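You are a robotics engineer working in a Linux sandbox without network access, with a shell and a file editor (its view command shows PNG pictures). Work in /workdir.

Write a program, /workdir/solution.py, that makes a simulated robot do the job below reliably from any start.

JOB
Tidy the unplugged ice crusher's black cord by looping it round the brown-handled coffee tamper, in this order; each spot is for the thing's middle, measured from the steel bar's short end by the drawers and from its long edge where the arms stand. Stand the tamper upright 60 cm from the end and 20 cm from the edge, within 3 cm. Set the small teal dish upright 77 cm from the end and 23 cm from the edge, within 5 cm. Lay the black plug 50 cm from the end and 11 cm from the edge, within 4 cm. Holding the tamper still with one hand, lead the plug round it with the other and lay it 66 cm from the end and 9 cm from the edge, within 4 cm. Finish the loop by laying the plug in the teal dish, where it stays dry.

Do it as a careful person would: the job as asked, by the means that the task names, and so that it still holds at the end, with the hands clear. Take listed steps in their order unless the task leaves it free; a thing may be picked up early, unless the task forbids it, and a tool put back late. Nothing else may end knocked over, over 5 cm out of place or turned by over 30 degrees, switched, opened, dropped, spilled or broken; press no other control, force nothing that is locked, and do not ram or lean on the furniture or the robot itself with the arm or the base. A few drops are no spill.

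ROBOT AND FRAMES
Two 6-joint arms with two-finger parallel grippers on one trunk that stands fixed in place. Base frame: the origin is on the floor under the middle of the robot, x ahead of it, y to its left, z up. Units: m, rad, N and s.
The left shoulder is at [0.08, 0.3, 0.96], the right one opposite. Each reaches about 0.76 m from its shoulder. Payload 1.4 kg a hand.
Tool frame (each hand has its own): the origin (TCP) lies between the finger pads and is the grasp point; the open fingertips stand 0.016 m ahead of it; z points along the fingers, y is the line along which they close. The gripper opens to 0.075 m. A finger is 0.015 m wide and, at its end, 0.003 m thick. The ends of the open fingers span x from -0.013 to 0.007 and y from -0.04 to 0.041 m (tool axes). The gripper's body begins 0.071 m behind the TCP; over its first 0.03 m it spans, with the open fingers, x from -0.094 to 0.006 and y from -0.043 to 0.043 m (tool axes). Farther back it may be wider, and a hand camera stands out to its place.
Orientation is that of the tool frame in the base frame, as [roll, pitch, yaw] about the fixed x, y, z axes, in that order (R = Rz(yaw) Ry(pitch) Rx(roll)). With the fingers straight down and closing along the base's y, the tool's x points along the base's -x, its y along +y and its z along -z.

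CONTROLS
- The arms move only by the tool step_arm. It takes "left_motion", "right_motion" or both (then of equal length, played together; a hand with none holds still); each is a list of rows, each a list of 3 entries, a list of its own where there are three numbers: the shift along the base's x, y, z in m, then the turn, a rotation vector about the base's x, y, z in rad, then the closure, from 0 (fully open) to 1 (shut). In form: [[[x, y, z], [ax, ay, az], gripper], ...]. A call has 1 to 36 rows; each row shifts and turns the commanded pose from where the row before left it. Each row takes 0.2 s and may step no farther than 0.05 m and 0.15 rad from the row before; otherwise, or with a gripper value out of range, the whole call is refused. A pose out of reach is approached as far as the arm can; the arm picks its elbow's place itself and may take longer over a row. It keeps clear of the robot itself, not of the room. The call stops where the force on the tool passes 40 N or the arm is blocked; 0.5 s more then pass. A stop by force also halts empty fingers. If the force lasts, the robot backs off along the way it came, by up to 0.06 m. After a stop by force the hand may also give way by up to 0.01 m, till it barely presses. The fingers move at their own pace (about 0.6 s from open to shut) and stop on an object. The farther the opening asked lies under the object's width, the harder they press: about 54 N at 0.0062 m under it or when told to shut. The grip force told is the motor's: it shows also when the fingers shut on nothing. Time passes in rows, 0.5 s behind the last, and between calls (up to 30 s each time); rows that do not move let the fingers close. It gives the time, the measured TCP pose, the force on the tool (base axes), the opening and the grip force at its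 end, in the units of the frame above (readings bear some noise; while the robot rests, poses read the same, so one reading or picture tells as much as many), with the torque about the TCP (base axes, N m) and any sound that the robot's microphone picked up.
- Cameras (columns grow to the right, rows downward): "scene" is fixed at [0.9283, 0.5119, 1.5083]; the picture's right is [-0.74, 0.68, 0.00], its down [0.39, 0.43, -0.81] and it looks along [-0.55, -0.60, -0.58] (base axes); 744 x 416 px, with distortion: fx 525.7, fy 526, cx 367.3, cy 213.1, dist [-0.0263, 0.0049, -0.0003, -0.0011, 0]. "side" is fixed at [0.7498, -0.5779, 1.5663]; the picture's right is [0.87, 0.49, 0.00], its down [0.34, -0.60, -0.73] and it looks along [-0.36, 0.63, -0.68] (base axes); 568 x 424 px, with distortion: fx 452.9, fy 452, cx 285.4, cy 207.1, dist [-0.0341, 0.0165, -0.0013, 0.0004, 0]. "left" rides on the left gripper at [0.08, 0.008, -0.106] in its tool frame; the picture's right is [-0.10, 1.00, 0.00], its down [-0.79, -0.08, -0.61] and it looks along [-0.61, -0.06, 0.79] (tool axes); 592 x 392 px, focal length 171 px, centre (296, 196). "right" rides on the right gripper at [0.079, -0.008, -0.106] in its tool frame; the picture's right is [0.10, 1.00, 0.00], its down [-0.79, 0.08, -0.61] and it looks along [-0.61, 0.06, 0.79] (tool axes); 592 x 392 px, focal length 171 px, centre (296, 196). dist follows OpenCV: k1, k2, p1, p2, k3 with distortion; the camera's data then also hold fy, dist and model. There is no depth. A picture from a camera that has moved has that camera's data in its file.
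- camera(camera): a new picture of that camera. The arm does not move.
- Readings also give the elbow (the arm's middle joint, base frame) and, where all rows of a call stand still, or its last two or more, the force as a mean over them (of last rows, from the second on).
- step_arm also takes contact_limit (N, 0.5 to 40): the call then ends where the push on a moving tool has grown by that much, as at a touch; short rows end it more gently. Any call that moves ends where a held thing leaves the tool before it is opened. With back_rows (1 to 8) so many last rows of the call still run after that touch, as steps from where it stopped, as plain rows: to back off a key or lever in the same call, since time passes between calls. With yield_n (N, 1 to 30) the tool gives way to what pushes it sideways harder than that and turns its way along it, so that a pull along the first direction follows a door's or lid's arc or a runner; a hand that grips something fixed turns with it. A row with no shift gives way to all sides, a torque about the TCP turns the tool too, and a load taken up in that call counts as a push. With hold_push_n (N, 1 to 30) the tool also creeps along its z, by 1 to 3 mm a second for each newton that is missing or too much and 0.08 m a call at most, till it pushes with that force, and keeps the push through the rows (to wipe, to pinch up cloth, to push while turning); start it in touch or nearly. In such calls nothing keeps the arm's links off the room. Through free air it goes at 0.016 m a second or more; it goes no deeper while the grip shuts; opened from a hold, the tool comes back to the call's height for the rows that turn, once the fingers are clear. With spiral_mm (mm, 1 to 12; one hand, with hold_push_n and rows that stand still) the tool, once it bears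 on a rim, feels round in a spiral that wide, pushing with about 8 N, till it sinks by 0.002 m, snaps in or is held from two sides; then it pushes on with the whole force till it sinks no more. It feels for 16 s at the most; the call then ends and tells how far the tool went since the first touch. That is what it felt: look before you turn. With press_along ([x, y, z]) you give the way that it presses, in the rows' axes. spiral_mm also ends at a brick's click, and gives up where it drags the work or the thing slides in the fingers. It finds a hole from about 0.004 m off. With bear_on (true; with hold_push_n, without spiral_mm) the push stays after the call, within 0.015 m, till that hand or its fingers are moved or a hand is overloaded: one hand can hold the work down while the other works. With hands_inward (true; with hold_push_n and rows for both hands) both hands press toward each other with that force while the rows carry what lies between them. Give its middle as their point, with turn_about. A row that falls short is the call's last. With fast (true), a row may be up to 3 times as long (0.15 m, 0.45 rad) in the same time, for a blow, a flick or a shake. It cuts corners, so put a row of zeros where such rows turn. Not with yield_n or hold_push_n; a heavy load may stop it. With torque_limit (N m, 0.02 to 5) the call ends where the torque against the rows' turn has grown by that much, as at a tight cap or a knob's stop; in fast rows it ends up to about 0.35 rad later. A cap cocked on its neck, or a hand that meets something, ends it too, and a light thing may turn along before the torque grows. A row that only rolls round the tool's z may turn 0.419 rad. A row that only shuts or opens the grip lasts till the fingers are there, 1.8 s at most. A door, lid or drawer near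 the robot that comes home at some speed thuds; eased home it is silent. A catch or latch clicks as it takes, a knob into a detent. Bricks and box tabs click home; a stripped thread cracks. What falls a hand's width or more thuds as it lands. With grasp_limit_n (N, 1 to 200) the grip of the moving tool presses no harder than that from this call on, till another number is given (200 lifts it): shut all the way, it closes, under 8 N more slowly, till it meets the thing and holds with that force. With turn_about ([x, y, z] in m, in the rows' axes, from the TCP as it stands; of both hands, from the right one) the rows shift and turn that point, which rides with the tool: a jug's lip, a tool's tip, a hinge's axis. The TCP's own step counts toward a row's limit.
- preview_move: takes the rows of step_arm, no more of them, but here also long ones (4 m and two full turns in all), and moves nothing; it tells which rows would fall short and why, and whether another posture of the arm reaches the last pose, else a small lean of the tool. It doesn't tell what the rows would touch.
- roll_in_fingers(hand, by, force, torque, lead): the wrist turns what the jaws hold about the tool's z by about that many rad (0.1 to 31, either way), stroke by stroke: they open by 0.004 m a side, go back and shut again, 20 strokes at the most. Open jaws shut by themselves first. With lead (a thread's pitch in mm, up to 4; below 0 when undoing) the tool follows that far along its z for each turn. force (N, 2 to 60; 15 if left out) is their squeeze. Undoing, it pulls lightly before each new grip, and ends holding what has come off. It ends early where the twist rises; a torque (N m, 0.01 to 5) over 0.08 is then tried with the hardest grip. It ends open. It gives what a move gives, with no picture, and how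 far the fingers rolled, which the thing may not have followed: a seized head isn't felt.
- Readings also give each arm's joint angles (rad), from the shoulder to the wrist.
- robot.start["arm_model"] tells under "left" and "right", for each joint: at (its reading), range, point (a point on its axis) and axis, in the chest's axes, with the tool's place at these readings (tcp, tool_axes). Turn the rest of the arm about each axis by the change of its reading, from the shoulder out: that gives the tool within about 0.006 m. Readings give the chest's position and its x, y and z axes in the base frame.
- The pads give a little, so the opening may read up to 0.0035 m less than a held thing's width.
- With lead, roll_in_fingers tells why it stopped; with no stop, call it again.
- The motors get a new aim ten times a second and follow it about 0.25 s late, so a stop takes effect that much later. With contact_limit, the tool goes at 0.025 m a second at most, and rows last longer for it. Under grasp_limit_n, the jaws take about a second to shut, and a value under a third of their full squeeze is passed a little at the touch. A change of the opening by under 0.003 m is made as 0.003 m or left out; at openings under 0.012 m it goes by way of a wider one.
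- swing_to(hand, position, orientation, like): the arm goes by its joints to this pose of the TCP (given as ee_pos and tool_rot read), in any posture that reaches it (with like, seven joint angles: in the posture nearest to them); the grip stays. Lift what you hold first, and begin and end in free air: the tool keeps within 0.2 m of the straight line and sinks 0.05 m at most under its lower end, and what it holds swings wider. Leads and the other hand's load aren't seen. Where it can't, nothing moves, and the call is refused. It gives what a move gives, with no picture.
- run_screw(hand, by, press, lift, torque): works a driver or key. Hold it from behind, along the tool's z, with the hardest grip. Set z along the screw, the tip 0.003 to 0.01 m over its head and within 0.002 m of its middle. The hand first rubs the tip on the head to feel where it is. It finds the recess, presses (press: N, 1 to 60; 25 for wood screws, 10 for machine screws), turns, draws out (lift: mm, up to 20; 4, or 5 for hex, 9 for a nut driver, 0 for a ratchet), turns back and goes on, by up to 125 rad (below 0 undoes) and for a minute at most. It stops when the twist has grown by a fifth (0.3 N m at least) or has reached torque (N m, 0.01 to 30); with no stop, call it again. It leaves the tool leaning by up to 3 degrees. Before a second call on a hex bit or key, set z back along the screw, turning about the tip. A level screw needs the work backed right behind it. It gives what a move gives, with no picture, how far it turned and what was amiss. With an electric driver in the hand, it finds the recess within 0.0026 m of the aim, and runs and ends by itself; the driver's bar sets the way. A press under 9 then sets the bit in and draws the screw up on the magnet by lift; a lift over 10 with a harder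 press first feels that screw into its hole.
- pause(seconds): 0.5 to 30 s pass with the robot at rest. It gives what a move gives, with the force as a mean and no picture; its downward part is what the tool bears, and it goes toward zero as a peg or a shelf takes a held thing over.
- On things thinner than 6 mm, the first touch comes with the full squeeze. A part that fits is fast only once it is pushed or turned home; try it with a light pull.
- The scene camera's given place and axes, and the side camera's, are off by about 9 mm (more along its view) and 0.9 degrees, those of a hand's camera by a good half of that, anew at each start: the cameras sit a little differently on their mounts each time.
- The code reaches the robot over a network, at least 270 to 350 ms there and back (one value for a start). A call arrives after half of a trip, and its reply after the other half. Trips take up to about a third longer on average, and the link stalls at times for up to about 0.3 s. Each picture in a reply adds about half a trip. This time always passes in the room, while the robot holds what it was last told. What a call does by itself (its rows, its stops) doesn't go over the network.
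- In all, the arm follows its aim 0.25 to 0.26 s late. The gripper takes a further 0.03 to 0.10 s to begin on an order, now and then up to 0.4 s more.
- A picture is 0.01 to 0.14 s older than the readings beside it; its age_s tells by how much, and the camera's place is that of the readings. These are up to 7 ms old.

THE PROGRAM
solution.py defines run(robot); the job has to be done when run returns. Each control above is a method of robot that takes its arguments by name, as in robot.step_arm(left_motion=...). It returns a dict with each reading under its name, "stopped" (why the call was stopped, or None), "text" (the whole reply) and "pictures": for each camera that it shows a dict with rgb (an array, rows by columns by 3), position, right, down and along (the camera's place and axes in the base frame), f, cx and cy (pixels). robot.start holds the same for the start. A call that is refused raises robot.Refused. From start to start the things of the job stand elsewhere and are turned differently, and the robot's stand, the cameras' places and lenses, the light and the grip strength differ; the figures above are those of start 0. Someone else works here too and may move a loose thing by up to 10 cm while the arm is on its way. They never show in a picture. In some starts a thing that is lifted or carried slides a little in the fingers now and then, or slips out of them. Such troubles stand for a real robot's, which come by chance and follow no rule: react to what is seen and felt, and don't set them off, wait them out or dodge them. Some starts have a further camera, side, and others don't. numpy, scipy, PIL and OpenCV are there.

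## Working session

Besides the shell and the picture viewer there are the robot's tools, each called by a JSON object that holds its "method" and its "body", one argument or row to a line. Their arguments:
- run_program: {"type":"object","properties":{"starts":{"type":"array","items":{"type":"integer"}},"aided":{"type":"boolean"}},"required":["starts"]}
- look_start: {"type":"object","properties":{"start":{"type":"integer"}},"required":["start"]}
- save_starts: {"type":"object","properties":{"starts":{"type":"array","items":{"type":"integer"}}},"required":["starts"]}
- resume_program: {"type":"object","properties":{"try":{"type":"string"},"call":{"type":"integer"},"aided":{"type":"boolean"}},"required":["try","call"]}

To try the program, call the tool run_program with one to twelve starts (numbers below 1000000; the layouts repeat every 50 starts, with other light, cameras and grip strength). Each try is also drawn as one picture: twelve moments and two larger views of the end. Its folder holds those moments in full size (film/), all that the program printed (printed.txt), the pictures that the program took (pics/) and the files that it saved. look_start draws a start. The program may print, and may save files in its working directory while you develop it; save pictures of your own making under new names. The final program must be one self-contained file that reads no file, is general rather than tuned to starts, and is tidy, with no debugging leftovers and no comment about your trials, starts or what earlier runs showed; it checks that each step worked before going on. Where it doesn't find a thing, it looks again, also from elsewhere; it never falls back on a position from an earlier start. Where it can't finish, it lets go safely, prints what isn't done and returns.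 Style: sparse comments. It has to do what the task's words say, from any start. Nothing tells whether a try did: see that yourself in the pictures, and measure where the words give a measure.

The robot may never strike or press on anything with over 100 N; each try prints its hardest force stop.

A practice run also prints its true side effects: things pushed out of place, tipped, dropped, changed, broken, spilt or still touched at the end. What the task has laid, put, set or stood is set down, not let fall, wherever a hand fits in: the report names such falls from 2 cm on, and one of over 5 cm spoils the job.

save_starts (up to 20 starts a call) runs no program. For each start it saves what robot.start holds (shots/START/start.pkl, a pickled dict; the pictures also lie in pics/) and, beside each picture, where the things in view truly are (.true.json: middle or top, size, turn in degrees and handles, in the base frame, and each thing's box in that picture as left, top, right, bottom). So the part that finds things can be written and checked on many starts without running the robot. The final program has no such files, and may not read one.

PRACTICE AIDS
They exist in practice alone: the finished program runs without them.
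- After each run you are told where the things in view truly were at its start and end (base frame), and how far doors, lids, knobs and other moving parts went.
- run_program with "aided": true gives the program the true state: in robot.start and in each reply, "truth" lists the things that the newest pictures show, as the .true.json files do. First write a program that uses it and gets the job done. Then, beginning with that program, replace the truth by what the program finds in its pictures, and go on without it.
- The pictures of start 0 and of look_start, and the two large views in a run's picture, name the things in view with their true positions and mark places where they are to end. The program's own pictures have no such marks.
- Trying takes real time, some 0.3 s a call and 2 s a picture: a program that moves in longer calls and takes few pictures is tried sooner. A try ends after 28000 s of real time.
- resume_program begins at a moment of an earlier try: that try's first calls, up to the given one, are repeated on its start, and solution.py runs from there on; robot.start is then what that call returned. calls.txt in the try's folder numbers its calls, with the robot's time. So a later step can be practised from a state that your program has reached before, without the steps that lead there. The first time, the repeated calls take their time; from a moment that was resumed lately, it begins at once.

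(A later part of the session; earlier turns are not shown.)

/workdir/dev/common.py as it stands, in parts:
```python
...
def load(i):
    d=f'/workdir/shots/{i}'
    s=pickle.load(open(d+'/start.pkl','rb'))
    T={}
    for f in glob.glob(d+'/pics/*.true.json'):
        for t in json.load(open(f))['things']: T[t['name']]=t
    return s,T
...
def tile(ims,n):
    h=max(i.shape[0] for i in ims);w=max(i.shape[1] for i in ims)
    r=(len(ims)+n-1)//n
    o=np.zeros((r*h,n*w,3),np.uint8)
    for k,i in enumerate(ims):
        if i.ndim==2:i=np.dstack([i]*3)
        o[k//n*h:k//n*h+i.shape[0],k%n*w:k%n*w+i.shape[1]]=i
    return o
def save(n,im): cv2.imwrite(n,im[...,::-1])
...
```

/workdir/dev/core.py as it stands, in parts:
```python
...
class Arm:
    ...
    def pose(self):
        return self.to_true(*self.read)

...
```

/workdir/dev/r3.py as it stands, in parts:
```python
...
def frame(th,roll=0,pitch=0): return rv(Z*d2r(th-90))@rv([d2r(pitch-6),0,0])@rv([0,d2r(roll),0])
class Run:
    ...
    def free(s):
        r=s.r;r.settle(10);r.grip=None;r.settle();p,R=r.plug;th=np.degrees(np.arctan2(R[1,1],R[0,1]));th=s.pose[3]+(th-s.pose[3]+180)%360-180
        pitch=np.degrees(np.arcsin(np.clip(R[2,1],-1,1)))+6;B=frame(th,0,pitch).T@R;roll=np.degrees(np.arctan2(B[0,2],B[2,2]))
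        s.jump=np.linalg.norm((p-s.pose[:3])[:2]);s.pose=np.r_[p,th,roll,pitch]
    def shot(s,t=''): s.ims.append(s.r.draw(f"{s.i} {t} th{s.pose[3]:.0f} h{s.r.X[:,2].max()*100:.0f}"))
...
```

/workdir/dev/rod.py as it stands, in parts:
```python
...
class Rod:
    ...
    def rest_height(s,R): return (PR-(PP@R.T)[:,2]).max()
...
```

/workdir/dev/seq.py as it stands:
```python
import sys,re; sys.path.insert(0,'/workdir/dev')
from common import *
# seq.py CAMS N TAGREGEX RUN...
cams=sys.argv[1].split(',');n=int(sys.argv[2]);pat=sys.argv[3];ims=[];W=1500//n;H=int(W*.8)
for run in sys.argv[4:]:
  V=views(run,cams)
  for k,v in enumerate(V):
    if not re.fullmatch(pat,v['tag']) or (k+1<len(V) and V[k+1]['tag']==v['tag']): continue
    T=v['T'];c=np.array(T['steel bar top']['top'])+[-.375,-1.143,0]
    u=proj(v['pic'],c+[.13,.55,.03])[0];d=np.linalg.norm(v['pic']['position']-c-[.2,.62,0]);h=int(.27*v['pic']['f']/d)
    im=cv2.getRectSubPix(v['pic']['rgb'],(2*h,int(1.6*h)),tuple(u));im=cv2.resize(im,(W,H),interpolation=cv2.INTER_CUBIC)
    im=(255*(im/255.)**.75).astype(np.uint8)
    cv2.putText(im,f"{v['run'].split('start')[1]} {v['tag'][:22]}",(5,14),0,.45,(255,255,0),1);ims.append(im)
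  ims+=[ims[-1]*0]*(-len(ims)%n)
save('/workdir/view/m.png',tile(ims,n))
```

View /workdir/view/m.png

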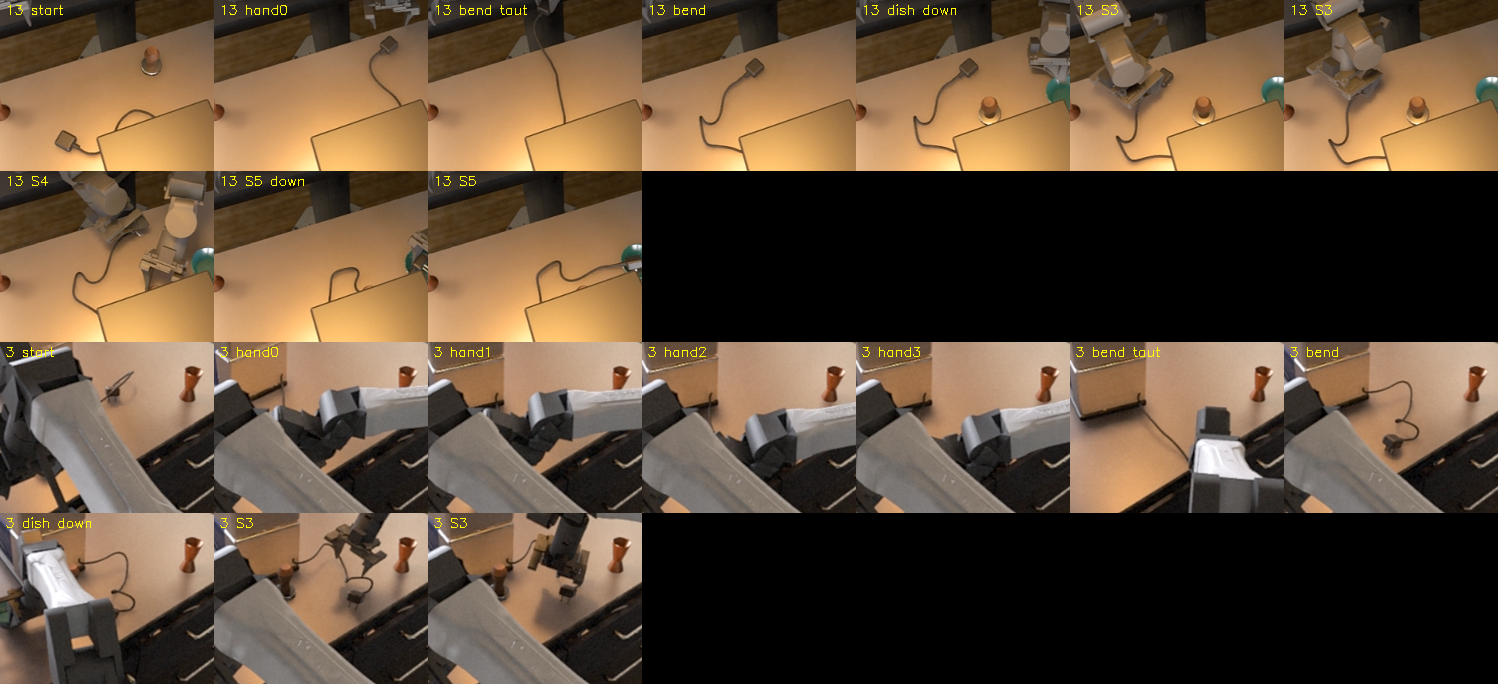

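```bash
cd /workdir; cat > dev/track.py <<'E'
import sys,re; sys.path.insert(0,'/workdir/dev')
from common import *
# track.py RUN NAME...: truth changes per picture
L=pickle.load(open(f'/workdir/runs/{sys.argv[1]}/log.pkl','rb'));last={};o=None
for k,(tag,r,_) in enumerate(L):
    for t in r.get('truth') or []:
        if t['name']=='steel bar top': o=np.array(t['top'])+[-.375,-1.143,0]
    for t in r.get('truth') or []:
        if any(t['name'].endswith(n) for n in sys.argv[2:]):
            v=np.r_[(t['centre']-o)*1000,t['yaw'],t['tilt']].round().astype(int)
            if t['name'] not in last or abs(v-last[t['name']]).max()>3: print(k,tag,t['name'][-7:],*v,end=' | ');last[t['name']]=v
print()
E
python3 dev/track.py 020_start3 tamper crusher; python3 dev/track.py 020_start1 dish crusher;python3 dev/track.py 020_start13 tamper crusher; python3 dev/track.py 020_start31 tamper crusher; awk '/== S4/{f=1} f' runs/020_start3/notes.txt | head -12 | cut -c1-200; grep -h 'lag\|over' runs/020_start{1,13,31}/notes.txt | cut -c1-130; grep -n 'stopped' runs/020_start1/notes.txt | cut -c1-250
```

```text
0 start  tamper 117 747 44 -60 0 | 4 park crusher 440 593 160 90 0 | 6 park down  tamper 100 940 45 -59 2 | 16 hand1 down crusher 386 607 160 74 0 | 37 bend push11 crusher 383 588 160 81 0 | 47 tamper down  tamper 204 607 45 -59 2 | 66 S4  tamper 187 573 22 -25 97 | 66 S4 crusher 391 578 160 81 0 | 67 S4  tamper 218 619 22 16 97 | 73 S4  tamper 219 625 22 25 97 | 75 S4  tamper 190 615 22 20 97 | 
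0 start ve dish 284 873 18 -64 0 | 1  crusher 440 593 160 90 0 | 23 bend push14 crusher 433 587 160 91 0 | 35 dish ve dish 280 878 19 -61 1 | 36 dish down ve dish 217 788 19 -61 0 | 56 S5 ve dish 207 812 18 -60 0 | 
0 start  tamper 99 679 44 -166 0 | 4 park crusher 440 593 160 90 0 | 6 park down  tamper 222 860 44 -166 1 | 27 tamper down  tamper 206 595 44 -142 1 | 45 S4  tamper 263 628 44 -143 0 | 
0 start  tamper 128 658 44 73 0 | 4 park crusher 440 593 160 90 0 | 6 park down  tamper 245 858 44 73 1 | 32 tamper down  tamper 208 593 44 24 1 | 
== S4
  step right 18 t 418.9 [0.3281, -0.3475, 1.1057] F [3.5, -0.9, 3.9] w 0.075 0.1  stops so far: 1
hold gap 0.04 [ 0.2   -0.94  -0.276]
plan tamper left 0 tilt 74.0 y [ 0.818  0.315 -0.481]
  step left 14 t 425.1 [0.5968, 0.0218, 1.0205] F [-14.2, 2.4, -1.8] w 0.075 0.1  stops so far: 1
  step left 3 t 427.2 [0.5976, 0.0211, 1.0227] F [-7.4, 0.3, -1.2] w 0.075 0.1  stops so far: 1
  step left 4 t 428.8 [0.6005, -0.0026, 0.9946] F [-14.7, 5.0, -1.1] w 0.074 0.0  stops so far: 1
  step left 3 t 430.3 [0.6092, -0.0068, 0.9934] F [-17.9, 13.8, 4.0] w 0.074 0.2  stops so far: 1
  step left 3 t 431.8 [0.6244, -0.0137, 0.9881] F [-18.7, 17.3, 5.5] w 0.074 0.0  stops so far: 1
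  step left 3 t 433.3 [0.6228, -0.0162, 0.9877] F [-10.7, 19.0, 10.6] w 0.074 0.0  stops so far: 1
  step left 3 t 439.8 [0.5945, -0.0827, 0.9694] F [11.6, -5.5, 7.3] w 0.0 39.5  stops so far: 1
  step left 3 t 442.3 [0.5889, -0.09, 0.9875] F [-4.4, 1.2, 1.1] w 0.074 0.1  left hand out of reach, approached as far as the arm can: row 1 (row 1: the arm is stretched; short by 0.0 m and 0.087 rad
over 0.009
lag [ 0.021  0.047 -0.   ] [0.022 0.037 0.001] [-0.02  -0.014 -0.   ] None
lag [-0.032  0.026 -0.   ] [-0.022  0.021 -0.001] [ 0.018 -0.022  0.004] None
lag [ 0.13  -0.004  0.008] [ 0.13  -0.004  0.008] [-0.037  0.027 -0.005] stopped in row 17 (right hand): the force on the tool pas
lag [0.012 0.02  0.   ] [0.013 0.015 0.003] [ 0.001 -0.001  0.007] None
lag [-0.012 -0.033 -0.004] [-0.013 -0.012 -0.005] [-0.005  0.004 -0.006] None
over 0.011
lag [0.01  0.017 0.004] [0.008 0.01  0.005] [-0.013 -0.     0.004] None
lag [-0.023  0.003 -0.004] [-0.011  0.001 -0.006] [ 0.011 -0.011  0.008] None
lag [ 0.064 -0.018  0.02 ] [-0.038 -0.013  0.   ] [-0.007  0.016 -0.006] None
lag [-0.009  0.028 -0.   ] [-0.008  0.014 -0.001] [ 0.006 -0.018  0.003] None
lag [ 0.001 -0.053  0.004] [ 0.004 -0.01   0.011] [-0.009  0.014 -0.014] None
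over 0.014
lag [ 0.01   0.031 -0.004] [ 0.01   0.022 -0.002] [-0.006 -0.009  0.007] None
lag [-0.028  0.011  0.003] [-0.012  0.007 -0.001] [ 0.017 -0.024  0.014] None
lag [ 0.077 -0.02   0.027] [0.058 0.001 0.036] [-0.023  0.031 -0.013] None
lag [-0.02   0.018 -0.026] [-0.015  0.006 -0.026] [ 0.001 -0.003 -0.001] None
lag [-0.038 -0.043 -0.001] [-0.035 -0.033 -0.004] [-0.002  0.002 -0.012] None
90:  step right 19 t 164.7 [0.5028, -0.2914, 0.9213] F [-7.5, -0.4, -1.4] w 0.0 0.1 stopped in row 17 (right hand): the force on the tool passed its limit at 40 N (the readings are from after the stop); the commanded pose is now the measured one stop
91:  step left 19 t 164.7 [0.38, -0.1108, 0.9516] F [-4.8, 4.1, -2.0] w 0.055 52.5 stopped in row 17 (right hand): the force on the tool passed its limit at 40 N (the readings are from after the stop); the commanded pose is now the measured one stops
92:lag [ 0.13  -0.004  0.008] [ 0.13  -0.004  0.008] [-0.037  0.027 -0.005] stopped in row 17 (right hand): the force on the tool passed its limit at 40 N (the readings are from after the stop); the commanded pose is now the measured one
```

```bash
cd /workdir; export OMP_NUM_THREADS=1; python3 dev/seq.py scene 7 'bend taut|bend push.*|bend' 020_start1 020_start31 020_start13 020_start3; awk '/== S4/{f=1} f' runs/020_start13/notes.txt | head -9 | cut -c1-140; awk '/== bend/{f=1} f' runs/020_start13/notes.txt | grep -A22 '^over' | cut -c1-120
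```

```text
== S4
  step right 7 t 283.8 [0.331, -0.3478, 1.11] F [4.6, 1.4, 3.4] w 0.075 0.1 
hold gap 0.034 [ 0.131 -0.931 -0.342]
plan tamper left 0 tilt 70.0 y [ 0.834  0.29  -0.47 ]
  step left 15 t 289.5 [0.5529, -0.0424, 1.0242] F [-12.3, 4.2, -2.0] w 0.075 0.0 
hold gap 0.04 [ 0.63  -0.567 -0.53 ]
plan tamper left 0 tilt 58.0 y [0.669 0.743 0.   ]
  step left 9 t 294.4 [0.5835, -0.0368, 1.0189] F [4.7, -2.9, 2.0] w 0.075 0.1 
  step left 3 t 296.5 [0.5833, -0.0371, 1.0189] F [5.4, -2.5, 2.0] w 0.075 0.0 
over 0.011
  step right 1 t 106.8 [0.5084, -0.061, 0.9152] F [-6.4, -3.7, -1.7] w 0.0 13.3 
  step right 25 t 112.8 [0.5327, -0.258, 0.9193] F [-7.4, 2.3, -2.9] w 0.0 12.7 
  step left 25 t 112.8 [0.4012, -0.063, 0.9534] F [-6.2, 5.1, -2.7] w 0.035 57.4 
  step right 3 t 114.3 [0.5309, -0.265, 0.9198] F [-0.9, 4.7, -0.7] w 0.0 12.5 
lag [0.01  0.017 0.004] [0.008 0.01  0.005] [-0.013 -0.     0.004] None
  step right 13 t 118.5 [0.5663, -0.2782, 0.9158] F [-9.4, 3.9, -1.7] w 0.0 12.8 
  step left 13 t 118.5 [0.4189, -0.069, 0.9539] F [-3.6, 1.2, -2.8] w 0.035 57.4 
  step right 3 t 120.1 [0.5783, -0.2799, 0.9142] F [3.6, 5.7, 3.0] w 0.0 12.9 
lag [-0.023  0.003 -0.004] [-0.011  0.001 -0.006] [ 0.011 -0.011  0.008] None
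  step right 20 t 125.7 [0.4889, -0.2612, 0.9345] F [10.7, 2.3, -0.1] w 0.0 12.8 
  step left 20 t 125.7 [0.4487, -0.0682, 0.9413] F [-2.3, 2.7, -0.6] w 0.035 57.2 
  step right 9 t 128.4 [0.3867, -0.2563, 0.9147] F [4.5, -0.6, 1.1] w 0.0 13.1 
lag [ 0.064 -0.018  0.02 ] [-0.038 -0.013  0.   ] [-0.007  0.016 -0.006] None
  step right 22 t 134.3 [0.5172, -0.2748, 0.9146] F [9.3, 5.5, 3.6] w 0.0 13.4 
  step left 22 t 134.3 [0.4694, -0.1007, 0.9504] F [0.2, -1.0, -2.1] w 0.035 56.7 
  step right 4 t 136.0 [0.5178, -0.2888, 0.914] F [-3.8, 7.0, 1.1] w 0.0 13.1 
lag [-0.009  0.028 -0.   ] [-0.008  0.014 -0.001] [ 0.006 -0.018  0.003] None
  step right 5 t 138.7 [0.534, -0.2933, 0.918] F [-4.8, -2.2, -0.1] w 0.0 12.9 
  step left 5 t 138.7 [0.4566, -0.075, 0.9362] F [-4.4, 2.8, -3.2] w 0.035 57.4 
  step right 7 t 141.0 [0.537, -0.2504, 0.9252] F [-5.9, -4.4, 2.4] w 0.0 13.1 
lag [ 0.001 -0.053  0.004] [ 0.004 -0.01   0.011] [-0.009  0.014 -0.014] None
  step right 3 t 143.1 [0.5368, -0.2473, 0.9252] F [-5.4, -4.1, 2.0] w 0.0 12.6 
```

View /workdir/view/m.png

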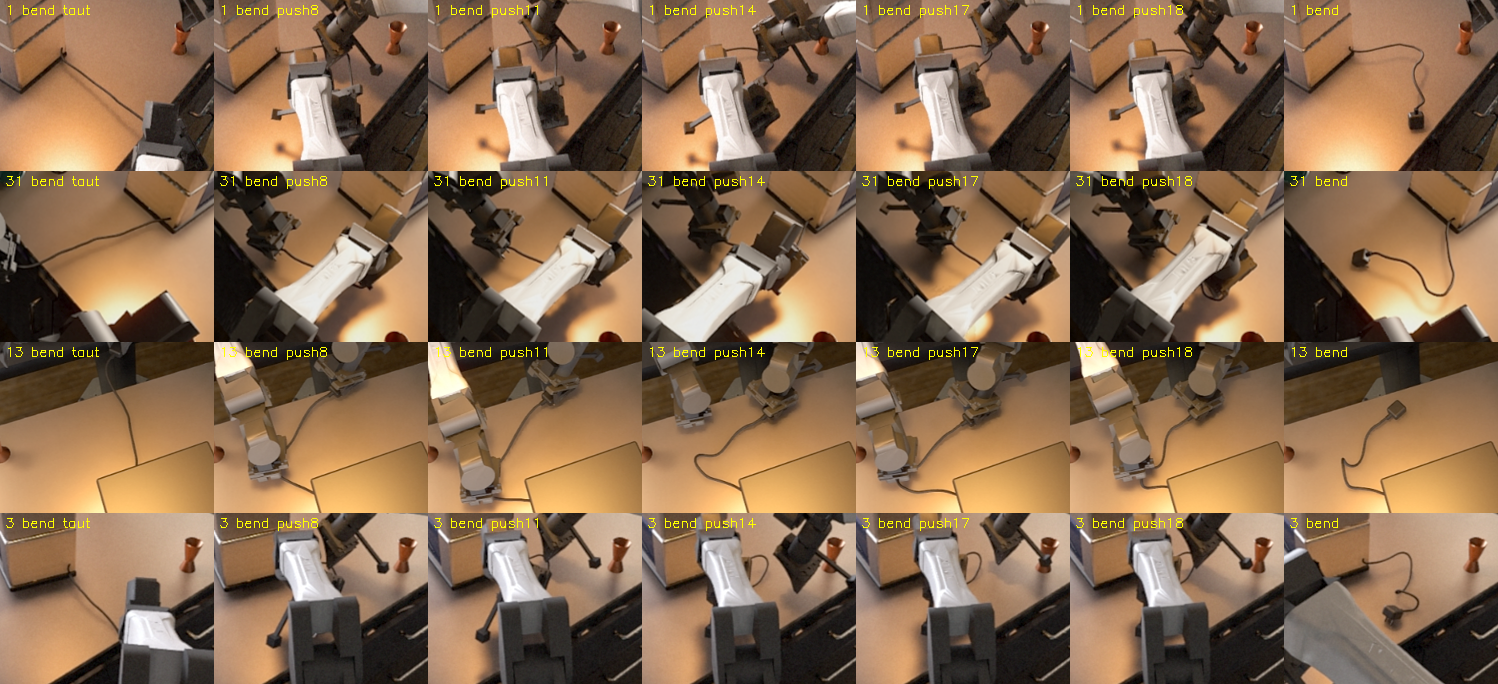

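```bash
cd /workdir/dev; cat r9.py | cut -c1-260; tail -12 r15.py | cut -c1-260; tail -12 r16.py | cut -c1-260
```

```text
from r3 import *
A=np.array;AN=A([.325,.523])
def ell(plug,th,az,L):
    e=A(plug)+.031*A([np.cos(d2r(th)),np.sin(d2r(th))])-AN;u=A([np.cos(d2r(az)),np.sin(d2r(az))])
    return AN+u*((L*L-e@e)/(2*(L-u@e)))
def job(i,P,draw=True,**k):
    s=Run(i,**k);r=s.r;res={};L=SH[i]['L'];sh=(lambda t='':s.shot(t)) if draw else (lambda t='':0)
    def lay(ws,z=.031):
        s.to(*s.pose[:2],ws[0][3] if len(ws[0])>3 else .045,*s.pose[3:])
        for w in ws: s.to(w[0],w[1],w[3] if len(w)>3 else .045,w[2])
        s.to(*s.pose[:2],z,s.pose[3]);s.free()
    err=lambda p:np.linalg.norm(s.pose[:2]-p)
    lay(P['h']);res['h']=s.pose.copy();sh(f"{s.pose[0]*100:.0f},{s.pose[1]*100:.0f}")
    s.up(.02);s.polar(P['az'],L+.031-P['slack']-.005,.05,-5);r.tamper=A([.16,.62]);r.held='post';s.to(*s.pose,tamper=A([.17,.555]))
    for n,(x,y,th,az) in enumerate(P['iron']):
        q=ell((x,y),th,az,L-P['slack']-.018);q0=r.tamper;p0=s.pose.copy()
        s.to(x,y,.045,th,tamper=q)
    res['F0']=s.maxF;sh(f'F{s.maxF:.0f}');s.to(*s.pose,tamper=r.tamper*.6+.4*A([.2,.6]));r.tamper=None
    lay(P['e']);res['e']=s.pose.copy();res['clear']=np.linalg.norm(r.X[:,:2]-[.2,.6],axis=1).min();sh(f"{s.pose[0]*100:.0f},{s.pose[1]*100:.0f}")
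    r.tamper=A([.2,.6]);r.held=False;r.slide={'tamper':3.};t0=r.tamper.copy();r.settle(20)
    lay(P['s3']);res['s3']=s.pose[:2]-(.11,.5);res['t3']=r.tamper-t0;sh(f"e{err((.11,.5))*100:.0f} t{np.linalg.norm(res['t3'])*100:.0f}")
    r.held=True;r.slide={}
    lay(P['s4']);res['s4']=s.pose[:2]-(.09,.66);res['F4']=np.linalg.norm(r.F.get('tamper',np.zeros(3))[:2]);sh(f"e{err((.09,.66))*100:.0f} F{res['F4']:.1f}")
    r.dish=A([.22,.78]);r.held=False;r.slide={'tamper':3.};t0=r.tamper.copy();lay(P['s5'],.04);res['t5']=r.tamper-t0;res['s5']=s.pose[:2]-r.dish
    res['F5']=[np.linalg.norm(r.F.get(n,np.zeros(3))[:2]) for n in('tamper','dish')];res['z5']=s.pose[2];res['top']=r.X[:,2].max();sh(f"e{err(r.dish)*100:.0f} t{np.linalg.norm(res['t5'])*100:.0f} F{res['F5'][1]:.1f}")
    return s.ims if draw else res
P=dict(h=[(.03,.5,-20),(.04,.64,-40)],az=177,slack=.005,
  iron=[(-.07,.6,-25,200),(0,.65,-45,212),(.07,.66,-60,220),(.07,.66,-65,214),(.07,.66,-70,207),(.07,.66,-75,200),(.07,.66,-80,193),(.07,.66,-80,186)],
  e=[(.07,.585,-70)],s3=[(.11,.5,-60)],s4=[(.08,.58,-80),(.09,.66,-90)],s5=[(.15,.75,-70,.075),(.22,.78,-50,.075)])
def f(i): return job(i,P)
if __name__=='__main__':
    t=time.time();show(f,[0,1,3,5,8,10,13,16,17,31],6);print(time.time()-t)
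    e4=go([(.085,.58,t),(.09,.67,t)])-(.09,.66);s.shot(f"{(e4*100).round().astype(int)}");t0=r.tamper.copy()
    r.dish=A([.22,.78]);r.held=False;r.slide={'tamper':8.};t=near(-70);e5=go([(.15,.75,t),(.22,.78,t)],.008,.045)-r.dish;t5=np.linalg.norm(r.tamper-t0);F=np.linalg.norm(r.F.get('dish',np.zeros(3))[:2])
    s.shot(f"e{np.linalg.norm(e5)*100:.0f} t{t5*100:.0f} F{F:.1f}");return np.r_[e-E,clear,e3,e4,np.linalg.norm(e5),t5,F/100],s.ims
C=[((.07,.6),-65,.185,(.07,.585)),((.13,.62),-70,.185,(.08,.585)),((.16,.66),-70,.185,(.08,.585)),((.13,.62),-70,.16,(.08,.585)),((.13,.62),-70,.21,(.08,.585))]
def f(a): return vee(a[0],A(C[a[1]][0]),*C[a[1]][1:])
if __name__=='__main__':
    I=[0,1,3,5,8,10,12,13,16,17,19,21,24,30,31,43];np.set_printoptions(precision=1,suppress=True,linewidth=200);ims=[]
    print('E(2) clear S3(2) S4(2) e5 t5 Fdish')
    with Pool(2) as p:
      for c in range(len(C)):
        out=p.map(f,[(i,c) for i in I]);R=np.array([o[0] for o in out])*100;print(C[c],'\n mean',R.mean(0),'\n sd  ',R.std(0),'worst3,4',np.sort(np.hypot(R[:,3],R[:,4]))[-3:],np.sort(np.hypot(R[:,5],R[:,6]))[-3:],flush=True);ims+=out[0][1]+out[14][1]
    save('/workdir/view/m.png',tile(ims,5)[::,::])
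    r.dish=A([.22,.78]);r.held=False;r.slide={'tamper':8.};t=near(-70);e5=go([(.15,.75,t),(.22,.78,t)],.008,.045)-r.dish;t5=np.linalg.norm(r.tamper-t0);F=np.linalg.norm(r.F.get('dish',np.zeros(3))[:2])
    s.shot(f"e{np.linalg.norm(e5)*100:.0f} t{t5*100:.0f} F{F:.1f}");return np.r_[e-E,clear,e3,e4,np.linalg.norm(e5),t5,F/100],s.ims
E=(.08,.585);P=(.12,.61)
C=[(P,-70,(.23,.14),E),(P,-70,(.14,.23),E),(P,-70,(.25,.19,.13),E),(P,-70,(.13,.19,.25),E),(P,-70,(.19,.27,.11),E),(P,-70,(.19,.11,.27,.19),E),(P,-70,(.25,.19,.13),E,.035),(P,-70,(.25,.19,.13),E,.02,(.14,.47))]
def f(a): return vee(a[0],A(C[a[1]][0]),*C[a[1]][1:])
if __name__=='__main__':
    I=[0,1,3,5,8,10,12,13,16,17,19,21,24,30,31,43];np.set_printoptions(precision=1,suppress=True,linewidth=200);ims=[]
    print('E(2) clear S3(2) S4(2) e5 t5 Fdish')
    with Pool(2) as p:
      for c in range(len(C)):
        out=p.map(f,[(i,c) for i in I]);R=np.array([o[0] for o in out])*100;print(C[c],'\n mean',R.mean(0),'\n sd  ',R.std(0),'worst3,4',np.sort(np.hypot(R[:,3],R[:,4]))[-3:],np.sort(np.hypot(R[:,5],R[:,6]))[-3:],flush=True);ims+=out[0][1]+out[14][1]
    save('/workdir/view/m.png',tile(ims,5)[::,::])
```

```bash
cd /workdir/dev; cat > r19.py <<'E'
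from r14 import *
HD=pickle.load(open('handed.pkl','rb'))
hd=lambda a:A([np.cos(d2r(a)),np.sin(d2r(a))])
def clone(d):
    s=Run.__new__(Run);s.__dict__=copy.deepcopy(d);return s
def go(s,ws,z=0,lift=.012):
    rp=s.pose[4:].copy();h=s.r.rest_height(frame(*s.pose[3:]));s.to(*s.pose[:2],h+lift,*s.pose[3:]);t0=s.pose[3]
    for w in ws: s.to(w[0],w[1],h+lift,np.clip(w[2],t0-50,t0+50),*rp)
    s.to(*s.pose[:2],h+z,*s.pose[3:]);s.free();return s.pose[:2].copy()
def vee(i,rho,end,slack,th1=-70):
    end=A(end);s=clone(HD[i]);r=s.r;L=SH[i]['L'];rp=s.pose[4:].copy();t=np.clip(-45,s.pose[3]-100,s.pose[3]+100)
    s.to(*s.pose[:2],.05,*s.pose[3:]);p0=AN+(L-.02-.02*(1-np.cos(d2r(t+15))))*hd(165)-.031*hd(t);s.to(*p0,.05,t,*rp)
    r.tamper=A([.165,.66]);r.held='post';t1=np.clip(th1,t-30,t+30)
    for u in np.linspace(0,1,9):
        p=p0+u*(end-p0);th=t+u*(t1-t);e=p+.031*hd(th)-AN;d=np.linalg.norm(e);Le=L-.018-u*slack-.02*(1-np.cos(d2r(th+15+u*60)))
        az=np.degrees(np.arctan2(e[1],e[0])+np.arccos(np.clip((rho**2+d*d-(Le-rho)**2)/(2*rho*d),-1,1)));s.to(*p,.05,th,*rp,tamper=AN+rho*hd(az))
    s.shot();s.to(*s.pose,tamper=r.tamper*.7+.3*A([.2,.6]));r.tamper=None;return s
def after(s,E,w3,w4):
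    r=s.r;e=go(s,E);clear=np.linalg.norm(r.X[:,:2]-[.2,.6],axis=1).min();s.shot(f'c{clear*100:.0f}');r.tamper=A([.2,.6]);r.held=False;r.slide={'tamper':8.}
    e3=go(s,w3)-(.11,.5);s.shot(f"{(e3*100).round().astype(int)}");r.held=True;r.slide={}
    e4=go(s,w4)-(.09,.66);s.shot(f"{(e4*100).round().astype(int)}");t0=r.tamper.copy()
    r.dish=A([.22,.78]);r.held=False;r.slide={'tamper':8.};e5=go(s,[(.15,.75,-70),(.22,.78,-70)],.008,.045)-r.dish;t5=np.linalg.norm(r.tamper-t0);F=np.linalg.norm(r.F.get('dish',np.zeros(3))[:2])
    s.shot(f"e{np.linalg.norm(e5)*100:.0f} t{t5*100:.0f} F{F:.1f}");return np.r_[e-E[-1][:2],clear,e3,e4,np.linalg.norm(e5),t5,F/100],s.ims
E=[(.08,.585,-70)];W4=[(.085,.58,-70),(.075,.665,-70)]
V=[(.185,(.07,.6),.01),(.185,(.13,.61),.01),(.22,(.11,.6),.01),(.185,(.07,.6),.035)]
C=[(E,[(.12,.485,-55)],W4),(E,[(.2,.43,-55),(.12,.485,-55)],W4),(E,[(.2,.5,-90),(.12,.485,-70)],W4),(E,[(.12,.485,-100)],W4),(E,[(.12,.485,-20)],W4),(E,[(.15,.40,-30),(.12,.485,-50)],W4)]
def f(a):
    s=vee(a[0],*V[a[1]]);return [after(clone(s.__dict__),*c) for c in C]
if __name__=='__main__':
    I=[0,1,5,8,10,12,13,17,21,31];np.set_printoptions(precision=1,suppress=True,linewidth=200);ims=[]
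    print('E(2) clear S3(2) S4(2) e5 t5 Fdish')
    with Pool(2) as p:
      for v in range(len(V)):
        O=p.map(f,[(i,v) for i in I]);print(V[v])
        for c in range(len(C)):
          R=np.array([o[c][0] for o in O])*100;print(c,R.mean(0),'w3',np.sort(np.hypot(R[:,3],R[:,4]))[-3:],'w4',np.sort(np.hypot(R[:,5],R[:,6]))[-3:],flush=True)
        ims+=O[-1][0][1]
    save('/workdir/view/m.png',tile(ims,5))
E
export OMP_NUM_THREADS=1; time python3 r19.py
```

```text
E(2) clear S3(2) S4(2) e5 t5 Fdish
(0.185, (0.07, 0.6), 0.01)
0 [-3.9  2.2 11.7 -4.5 -1.6 -2.1 -1.   1.3  0.   0.8] w3 [ 9.  10.2 10.7] w4 [4.  6.5 8.1]
1 [-3.9  2.2 11.7 -1.  -1.7 -1.1 -0.9  1.5  0.   0.9] w3 [3.3 3.3 4. ] w4 [2.1 4.4 5.4]
2 [-3.9  2.2 11.7 -2.2 -0.9 -1.2 -0.7  1.4  0.   0.9] w3 [4.8 5.8 6.1] w4 [2.3 4.  4.6]
3 [-3.9  2.2 11.7 -5.9 -1.1 -2.2 -0.4  1.4  0.   0.7] w3 [12.1 12.7 14.2] w4 [4.  4.8 6.5]
4 [-3.9  2.2 11.7 -3.7 -1.1 -2.  -0.9  1.2  0.1  0.8] w3 [6.7 7.  7.8] w4 [3.9 4.1 8.8]
5 [-3.9  2.2 11.7 -3.  -2.1 -1.9 -1.1  1.2  0.1  0.9] w3 [6.7 6.8 7.2] w4 [3.9 4.5 8.4]
(0.185, (0.13, 0.61), 0.01)
0 [-1.4  2.3 10.8 -4.2 -0.6 -1.3 -0.8  1.2  0.1  0.9] w3 [ 8.8  9.1 10.3] w4 [3.  5.3 5.7]
1 [-1.4  2.3 10.8 -1.2 -1.5 -1.1 -1.   1.4  0.   0.9] w3 [2.9 3.3 4.2] w4 [2.2 4.9 6.6]
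2 [-1.4  2.3 10.8 -2.3 -0.3 -1.  -0.9  1.4  0.   0.9] w3 [4.9 5.4 5.9] w4 [1.9 4.8 5.3]
3 [-1.4  2.3 10.8 -4.4  0.4 -1.3 -0.8  1.4  0.2  0.8] w3 [ 9.2  9.9 11.1] w4 [2.5 5.3 6.1]
4 [-1.4  2.3 10.8 -3.4 -0.8 -0.8 -0.7  1.3  0.1  0.9] w3 [6.8 7.1 7.5] w4 [2.2 2.5 5.3]
5 [-1.4  2.3 10.8 -2.8 -1.6 -1.  -0.9  1.2  0.   0.9] w3 [6.1 6.2 7.1] w4 [3.  3.3 5.3]
(0.22, (0.11, 0.6), 0.01)
0 [-2.7  2.  10.4 -4.  -0.4 -1.  -0.4  1.1  0.   0.9] w3 [7.8 9.1 9.8] w4 [2.3 2.3 4.5]
1 [-2.7  2.  10.4 -1.  -1.6 -0.8 -0.6  1.4  0.   1.1] w3 [2.9 3.  3.8] w4 [2.  2.8 4.9]
2 [-2.7  2.  10.4 -2.  -0.5 -0.8 -0.6  1.3  0.1  1. ] w3 [3.9 4.9 5.9] w4 [1.9 2.6 4.5]
3 [-2.7  2.  10.4 -4.4  0.1 -1.3 -0.2  1.2  0.1  0.9] w3 [ 8.3  8.6 11.3] w4 [2.8 3.2 4.5]
4 [-2.7  2.  10.4 -3.3 -0.7 -0.8 -0.5  1.2  0.   1. ] w3 [7.4 7.7 7.8] w4 [1.8 2.4 4.4]
5 [-2.7  2.  10.4 -2.9 -1.2 -0.8 -0.6  1.2  0.   1. ] w3 [5.7 5.9 6.6] w4 [2.1 2.9 4.8]
(0.185, (0.07, 0.6), 0.035)
0 [-4.7  1.6 10.5 -4.9 -2.1 -2.  -0.2  1.1  0.   0.8] w3 [ 7.9 13.7 14.4] w4 [3.1 4.1 6.2]
1 [-4.7  1.6 10.5 -1.  -1.9 -1.  -0.7  1.4  0.   1. ] w3 [3.  5.1 5.7] w4 [2.1 2.7 3.7]
2 [-4.7  1.6 10.5 -2.  -1.2 -1.2 -0.4  1.2  0.   1. ] w3 [3.1 6.4 7.6] w4 [1.9 1.9 3. ]
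3 [-4.7  1.6 10.5 -5.4 -1.  -1.8  0.   1.1  0.   0.7] w3 [ 9.1 12.6 15.1] w4 [3.1 3.7 3.9]
4 [-4.7  1.6 10.5 -4.5 -1.8 -1.8 -0.1  1.   0.   0.8] w3 [ 7.3 11.9 12.8] w4 [2.4 3.5 4.4]
5 [-4.7  1.6 10.5 -2.5 -4.1 -2.2 -1.4  1.2  0.1  0.9] w3 [ 8.3 10.7 19.3] w4 [ 2.3  7.4 10.7]
real	2m23.256s
user	4m7.129s
sys	0m0.303s
```

```bash
cd /workdir; awk '/== hand0/{f=1} f' runs/020_start3/notes.txt | head -16 | cut -c1-130; cd dev; python3 - <<'E'
s=open('r19.py').read()
a=s.index('V=[');b=s.index('def f(a)')
s=s[:a]+'''V=[(.22,(.13,.61),.01),(.25,(.13,.61),.01),(.22,(.16,.64),.02)]
E2=[(.16,.57,-70),(.09,.58,-60)];W5=[(.085,.58,-70),(.02,.68,-60),(.075,.665,-70)];S=(.115,.495,-50)
C=[(E2,[(.2,.43,-55),S],W4),(E2,[(.23,.42,-55),S],W4),(E2,[(.24,.45,-70),S],W4),(E2,[(.22,.43,-20),S],W4),(E2,[(.22,.43,-100),S],W4),(E2,[(.23,.42,-55),S],W5)]
'''+s[b:]
open('r20.py','w').write(s)
E
export OMP_NUM_THREADS=1; time python3 r20.py
```

```text
== hand0
twists [324. 324. 204. 204. 214. 234. 264. 264.]
plan plug right 10.612 tilt 44.0 y [-0.836  0.546  0.052]
  step right 9 t 41.8 [0.5971, -0.2119, 0.9863] F [2.8, -0.9, 0.6] w 0.075 0.1 
  step right 3 t 43.8 [0.5971, -0.2119, 0.9861] F [-4.4, -0.2, -0.3] w 0.075 0.0 
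  step right 4 t 45.5 [0.6087, -0.1928, 0.9546] F [1.2, 0.4, 2.2] w 0.075 0.1 
  step right 3 t 47.1 [0.6142, -0.1801, 0.9252] F [-1.7, -0.8, 1.2] w 0.075 0.1 
  step right 3 t 49.0 [0.6152, -0.18, 0.9243] F [-7.8, -0.8, 0.6] w 0.056 50.7 
  step right 2 t 50.9 [0.6138, -0.1802, 0.9377] F [-5.3, -0.4, -1.7] w 0.056 51.4 
  step right 36 t 59.0 [0.4969, -0.1543, 0.946] F [17.8, 7.8, -1.0] w 0.056 50.8 
  step right 34 t 66.7 [0.4349, 0.062, 0.9341] F [5.5, -0.5, 1.5] w 0.056 49.5 
  step right 7 t 69.0 [0.4641, 0.1101, 0.9304] F [4.3, 3.7, 3.3] w 0.056 50.2 
  step right 3 t 71.3 [0.4619, 0.1121, 0.9268] F [-0.6, -4.1, 0.9] w 0.061 1.2 
  step right 6 t 73.4 [0.4222, 0.1155, 0.9569] F [0.9, -3.2, -3.7] w 0.06 0.7 
  step right 3 t 75.1 [0.4202, 0.1175, 0.9578] F [3.8, 4.3, 0.0] w 0.075 0.2 
hand0 88 730 20 th 201 tilt 58
E(2) clear S3(2) S4(2) e5 t5 Fdish
(0.22, (0.13, 0.61), 0.01)
0 [-2.   1.7 10.4 -1.3 -0.5 -0.8 -0.7  1.3  0.1  1.1] w3 [2.6 2.6 3. ] w4 [2.3 2.4 4.8]
1 [-2.   1.7 10.4 -0.3 -0.8 -0.7 -0.9  1.3  0.2  1.2] w3 [1.3 1.3 1.9] w4 [2.3 3.1 4.8]
2 [-2.   1.7 10.4 -0.  -0.6 -0.6 -1.1  1.3  0.1  1.1] w3 [1.1 1.2 1.6] w4 [2.2 3.  4.8]
3 [-2.   1.7 10.4 -0.1 -0.8 -0.6 -0.7  1.3  0.   1.2] w3 [1.1 1.5 1.8] w4 [1.9 2.2 4.2]
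4 [-2.   1.7 10.4 -0.8 -0.4 -0.6 -1.   1.3  0.1  1.2] w3 [1.5 1.6 2.2] w4 [2.5 2.6 4.7]
5 [-2.   1.7 10.4 -0.3 -0.8 -0.9 -0.5  1.3  0.2  1.2] w3 [1.3 1.3 1.9] w4 [1.9 2.8 3.6]
(0.25, (0.13, 0.61), 0.01)
0 [-2.1  1.3  8.9 -1.2 -0.4 -0.7 -0.6  1.2  0.1  1.5] w3 [2.3 2.4 3. ] w4 [1.7 2.2 4.9]
1 [-2.1  1.3  8.9 -0.3 -0.7 -0.6 -0.9  1.4  0.1  1.6] w3 [0.9 1.2 1.8] w4 [1.6 2.5 4.8]
2 [-2.1  1.3  8.9 -0.3 -0.5 -0.5 -1.   1.4  0.1  1.6] w3 [1.1 1.1 1.6] w4 [1.6 2.7 5.1]
3 [-2.1  1.3  8.9 -0.4 -0.4 -0.4 -1.   1.3  0.   1.6] w3 [1.2 1.9 2.4] w4 [2.6 2.9 4.5]
4 [-2.1  1.3  8.9 -0.4 -0.5 -0.6 -1.   1.4  0.   1.6] w3 [1.  1.2 1.4] w4 [2.1 2.5 5. ]
5 [-2.1  1.3  8.9 -0.3 -0.7 -0.9 -0.5  1.4  0.1  1.5] w3 [0.9 1.2 1.8] w4 [1.6 1.6 3.3]
(0.22, (0.16, 0.64), 0.02)
0 [-2.1  1.6  9.5 -0.8 -0.5 -0.6 -0.7  1.3  0.1  1.2] w3 [2.  2.5 2.9] w4 [1.8 2.4 4.2]
1 [-2.1  1.6  9.5  0.1 -0.6 -0.3 -1.3  1.4  0.1  1.4] w3 [1.1 1.2 1.5] w4 [2.8 3.6 4.9]
2 [-2.1  1.6  9.5  0.2 -0.5 -0.4 -1.4  1.4  0.1  1.5] w3 [1.  1.1 1.3] w4 [2.7 2.9 4.8]
3 [-2.1  1.6  9.5 -0.1 -0.5 -0.5 -0.9  1.3  0.1  1.5] w3 [1.3 1.7 1.9] w4 [2.7 2.9 4.3]
4 [-2.1  1.6  9.5 -0.2 -0.5 -0.4 -1.3  1.4  0.   1.4] w3 [1.  1.2 1.5] w4 [2.8 3.3 4.6]
5 [-2.1  1.6  9.5  0.1 -0.6 -0.7 -0.7  1.4  0.1  1.3] w3 [1.1 1.2 1.5] w4 [1.8 2.  3.6]
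real	1m50.357s
user	3m12.088s
sys	0m0.247s
```

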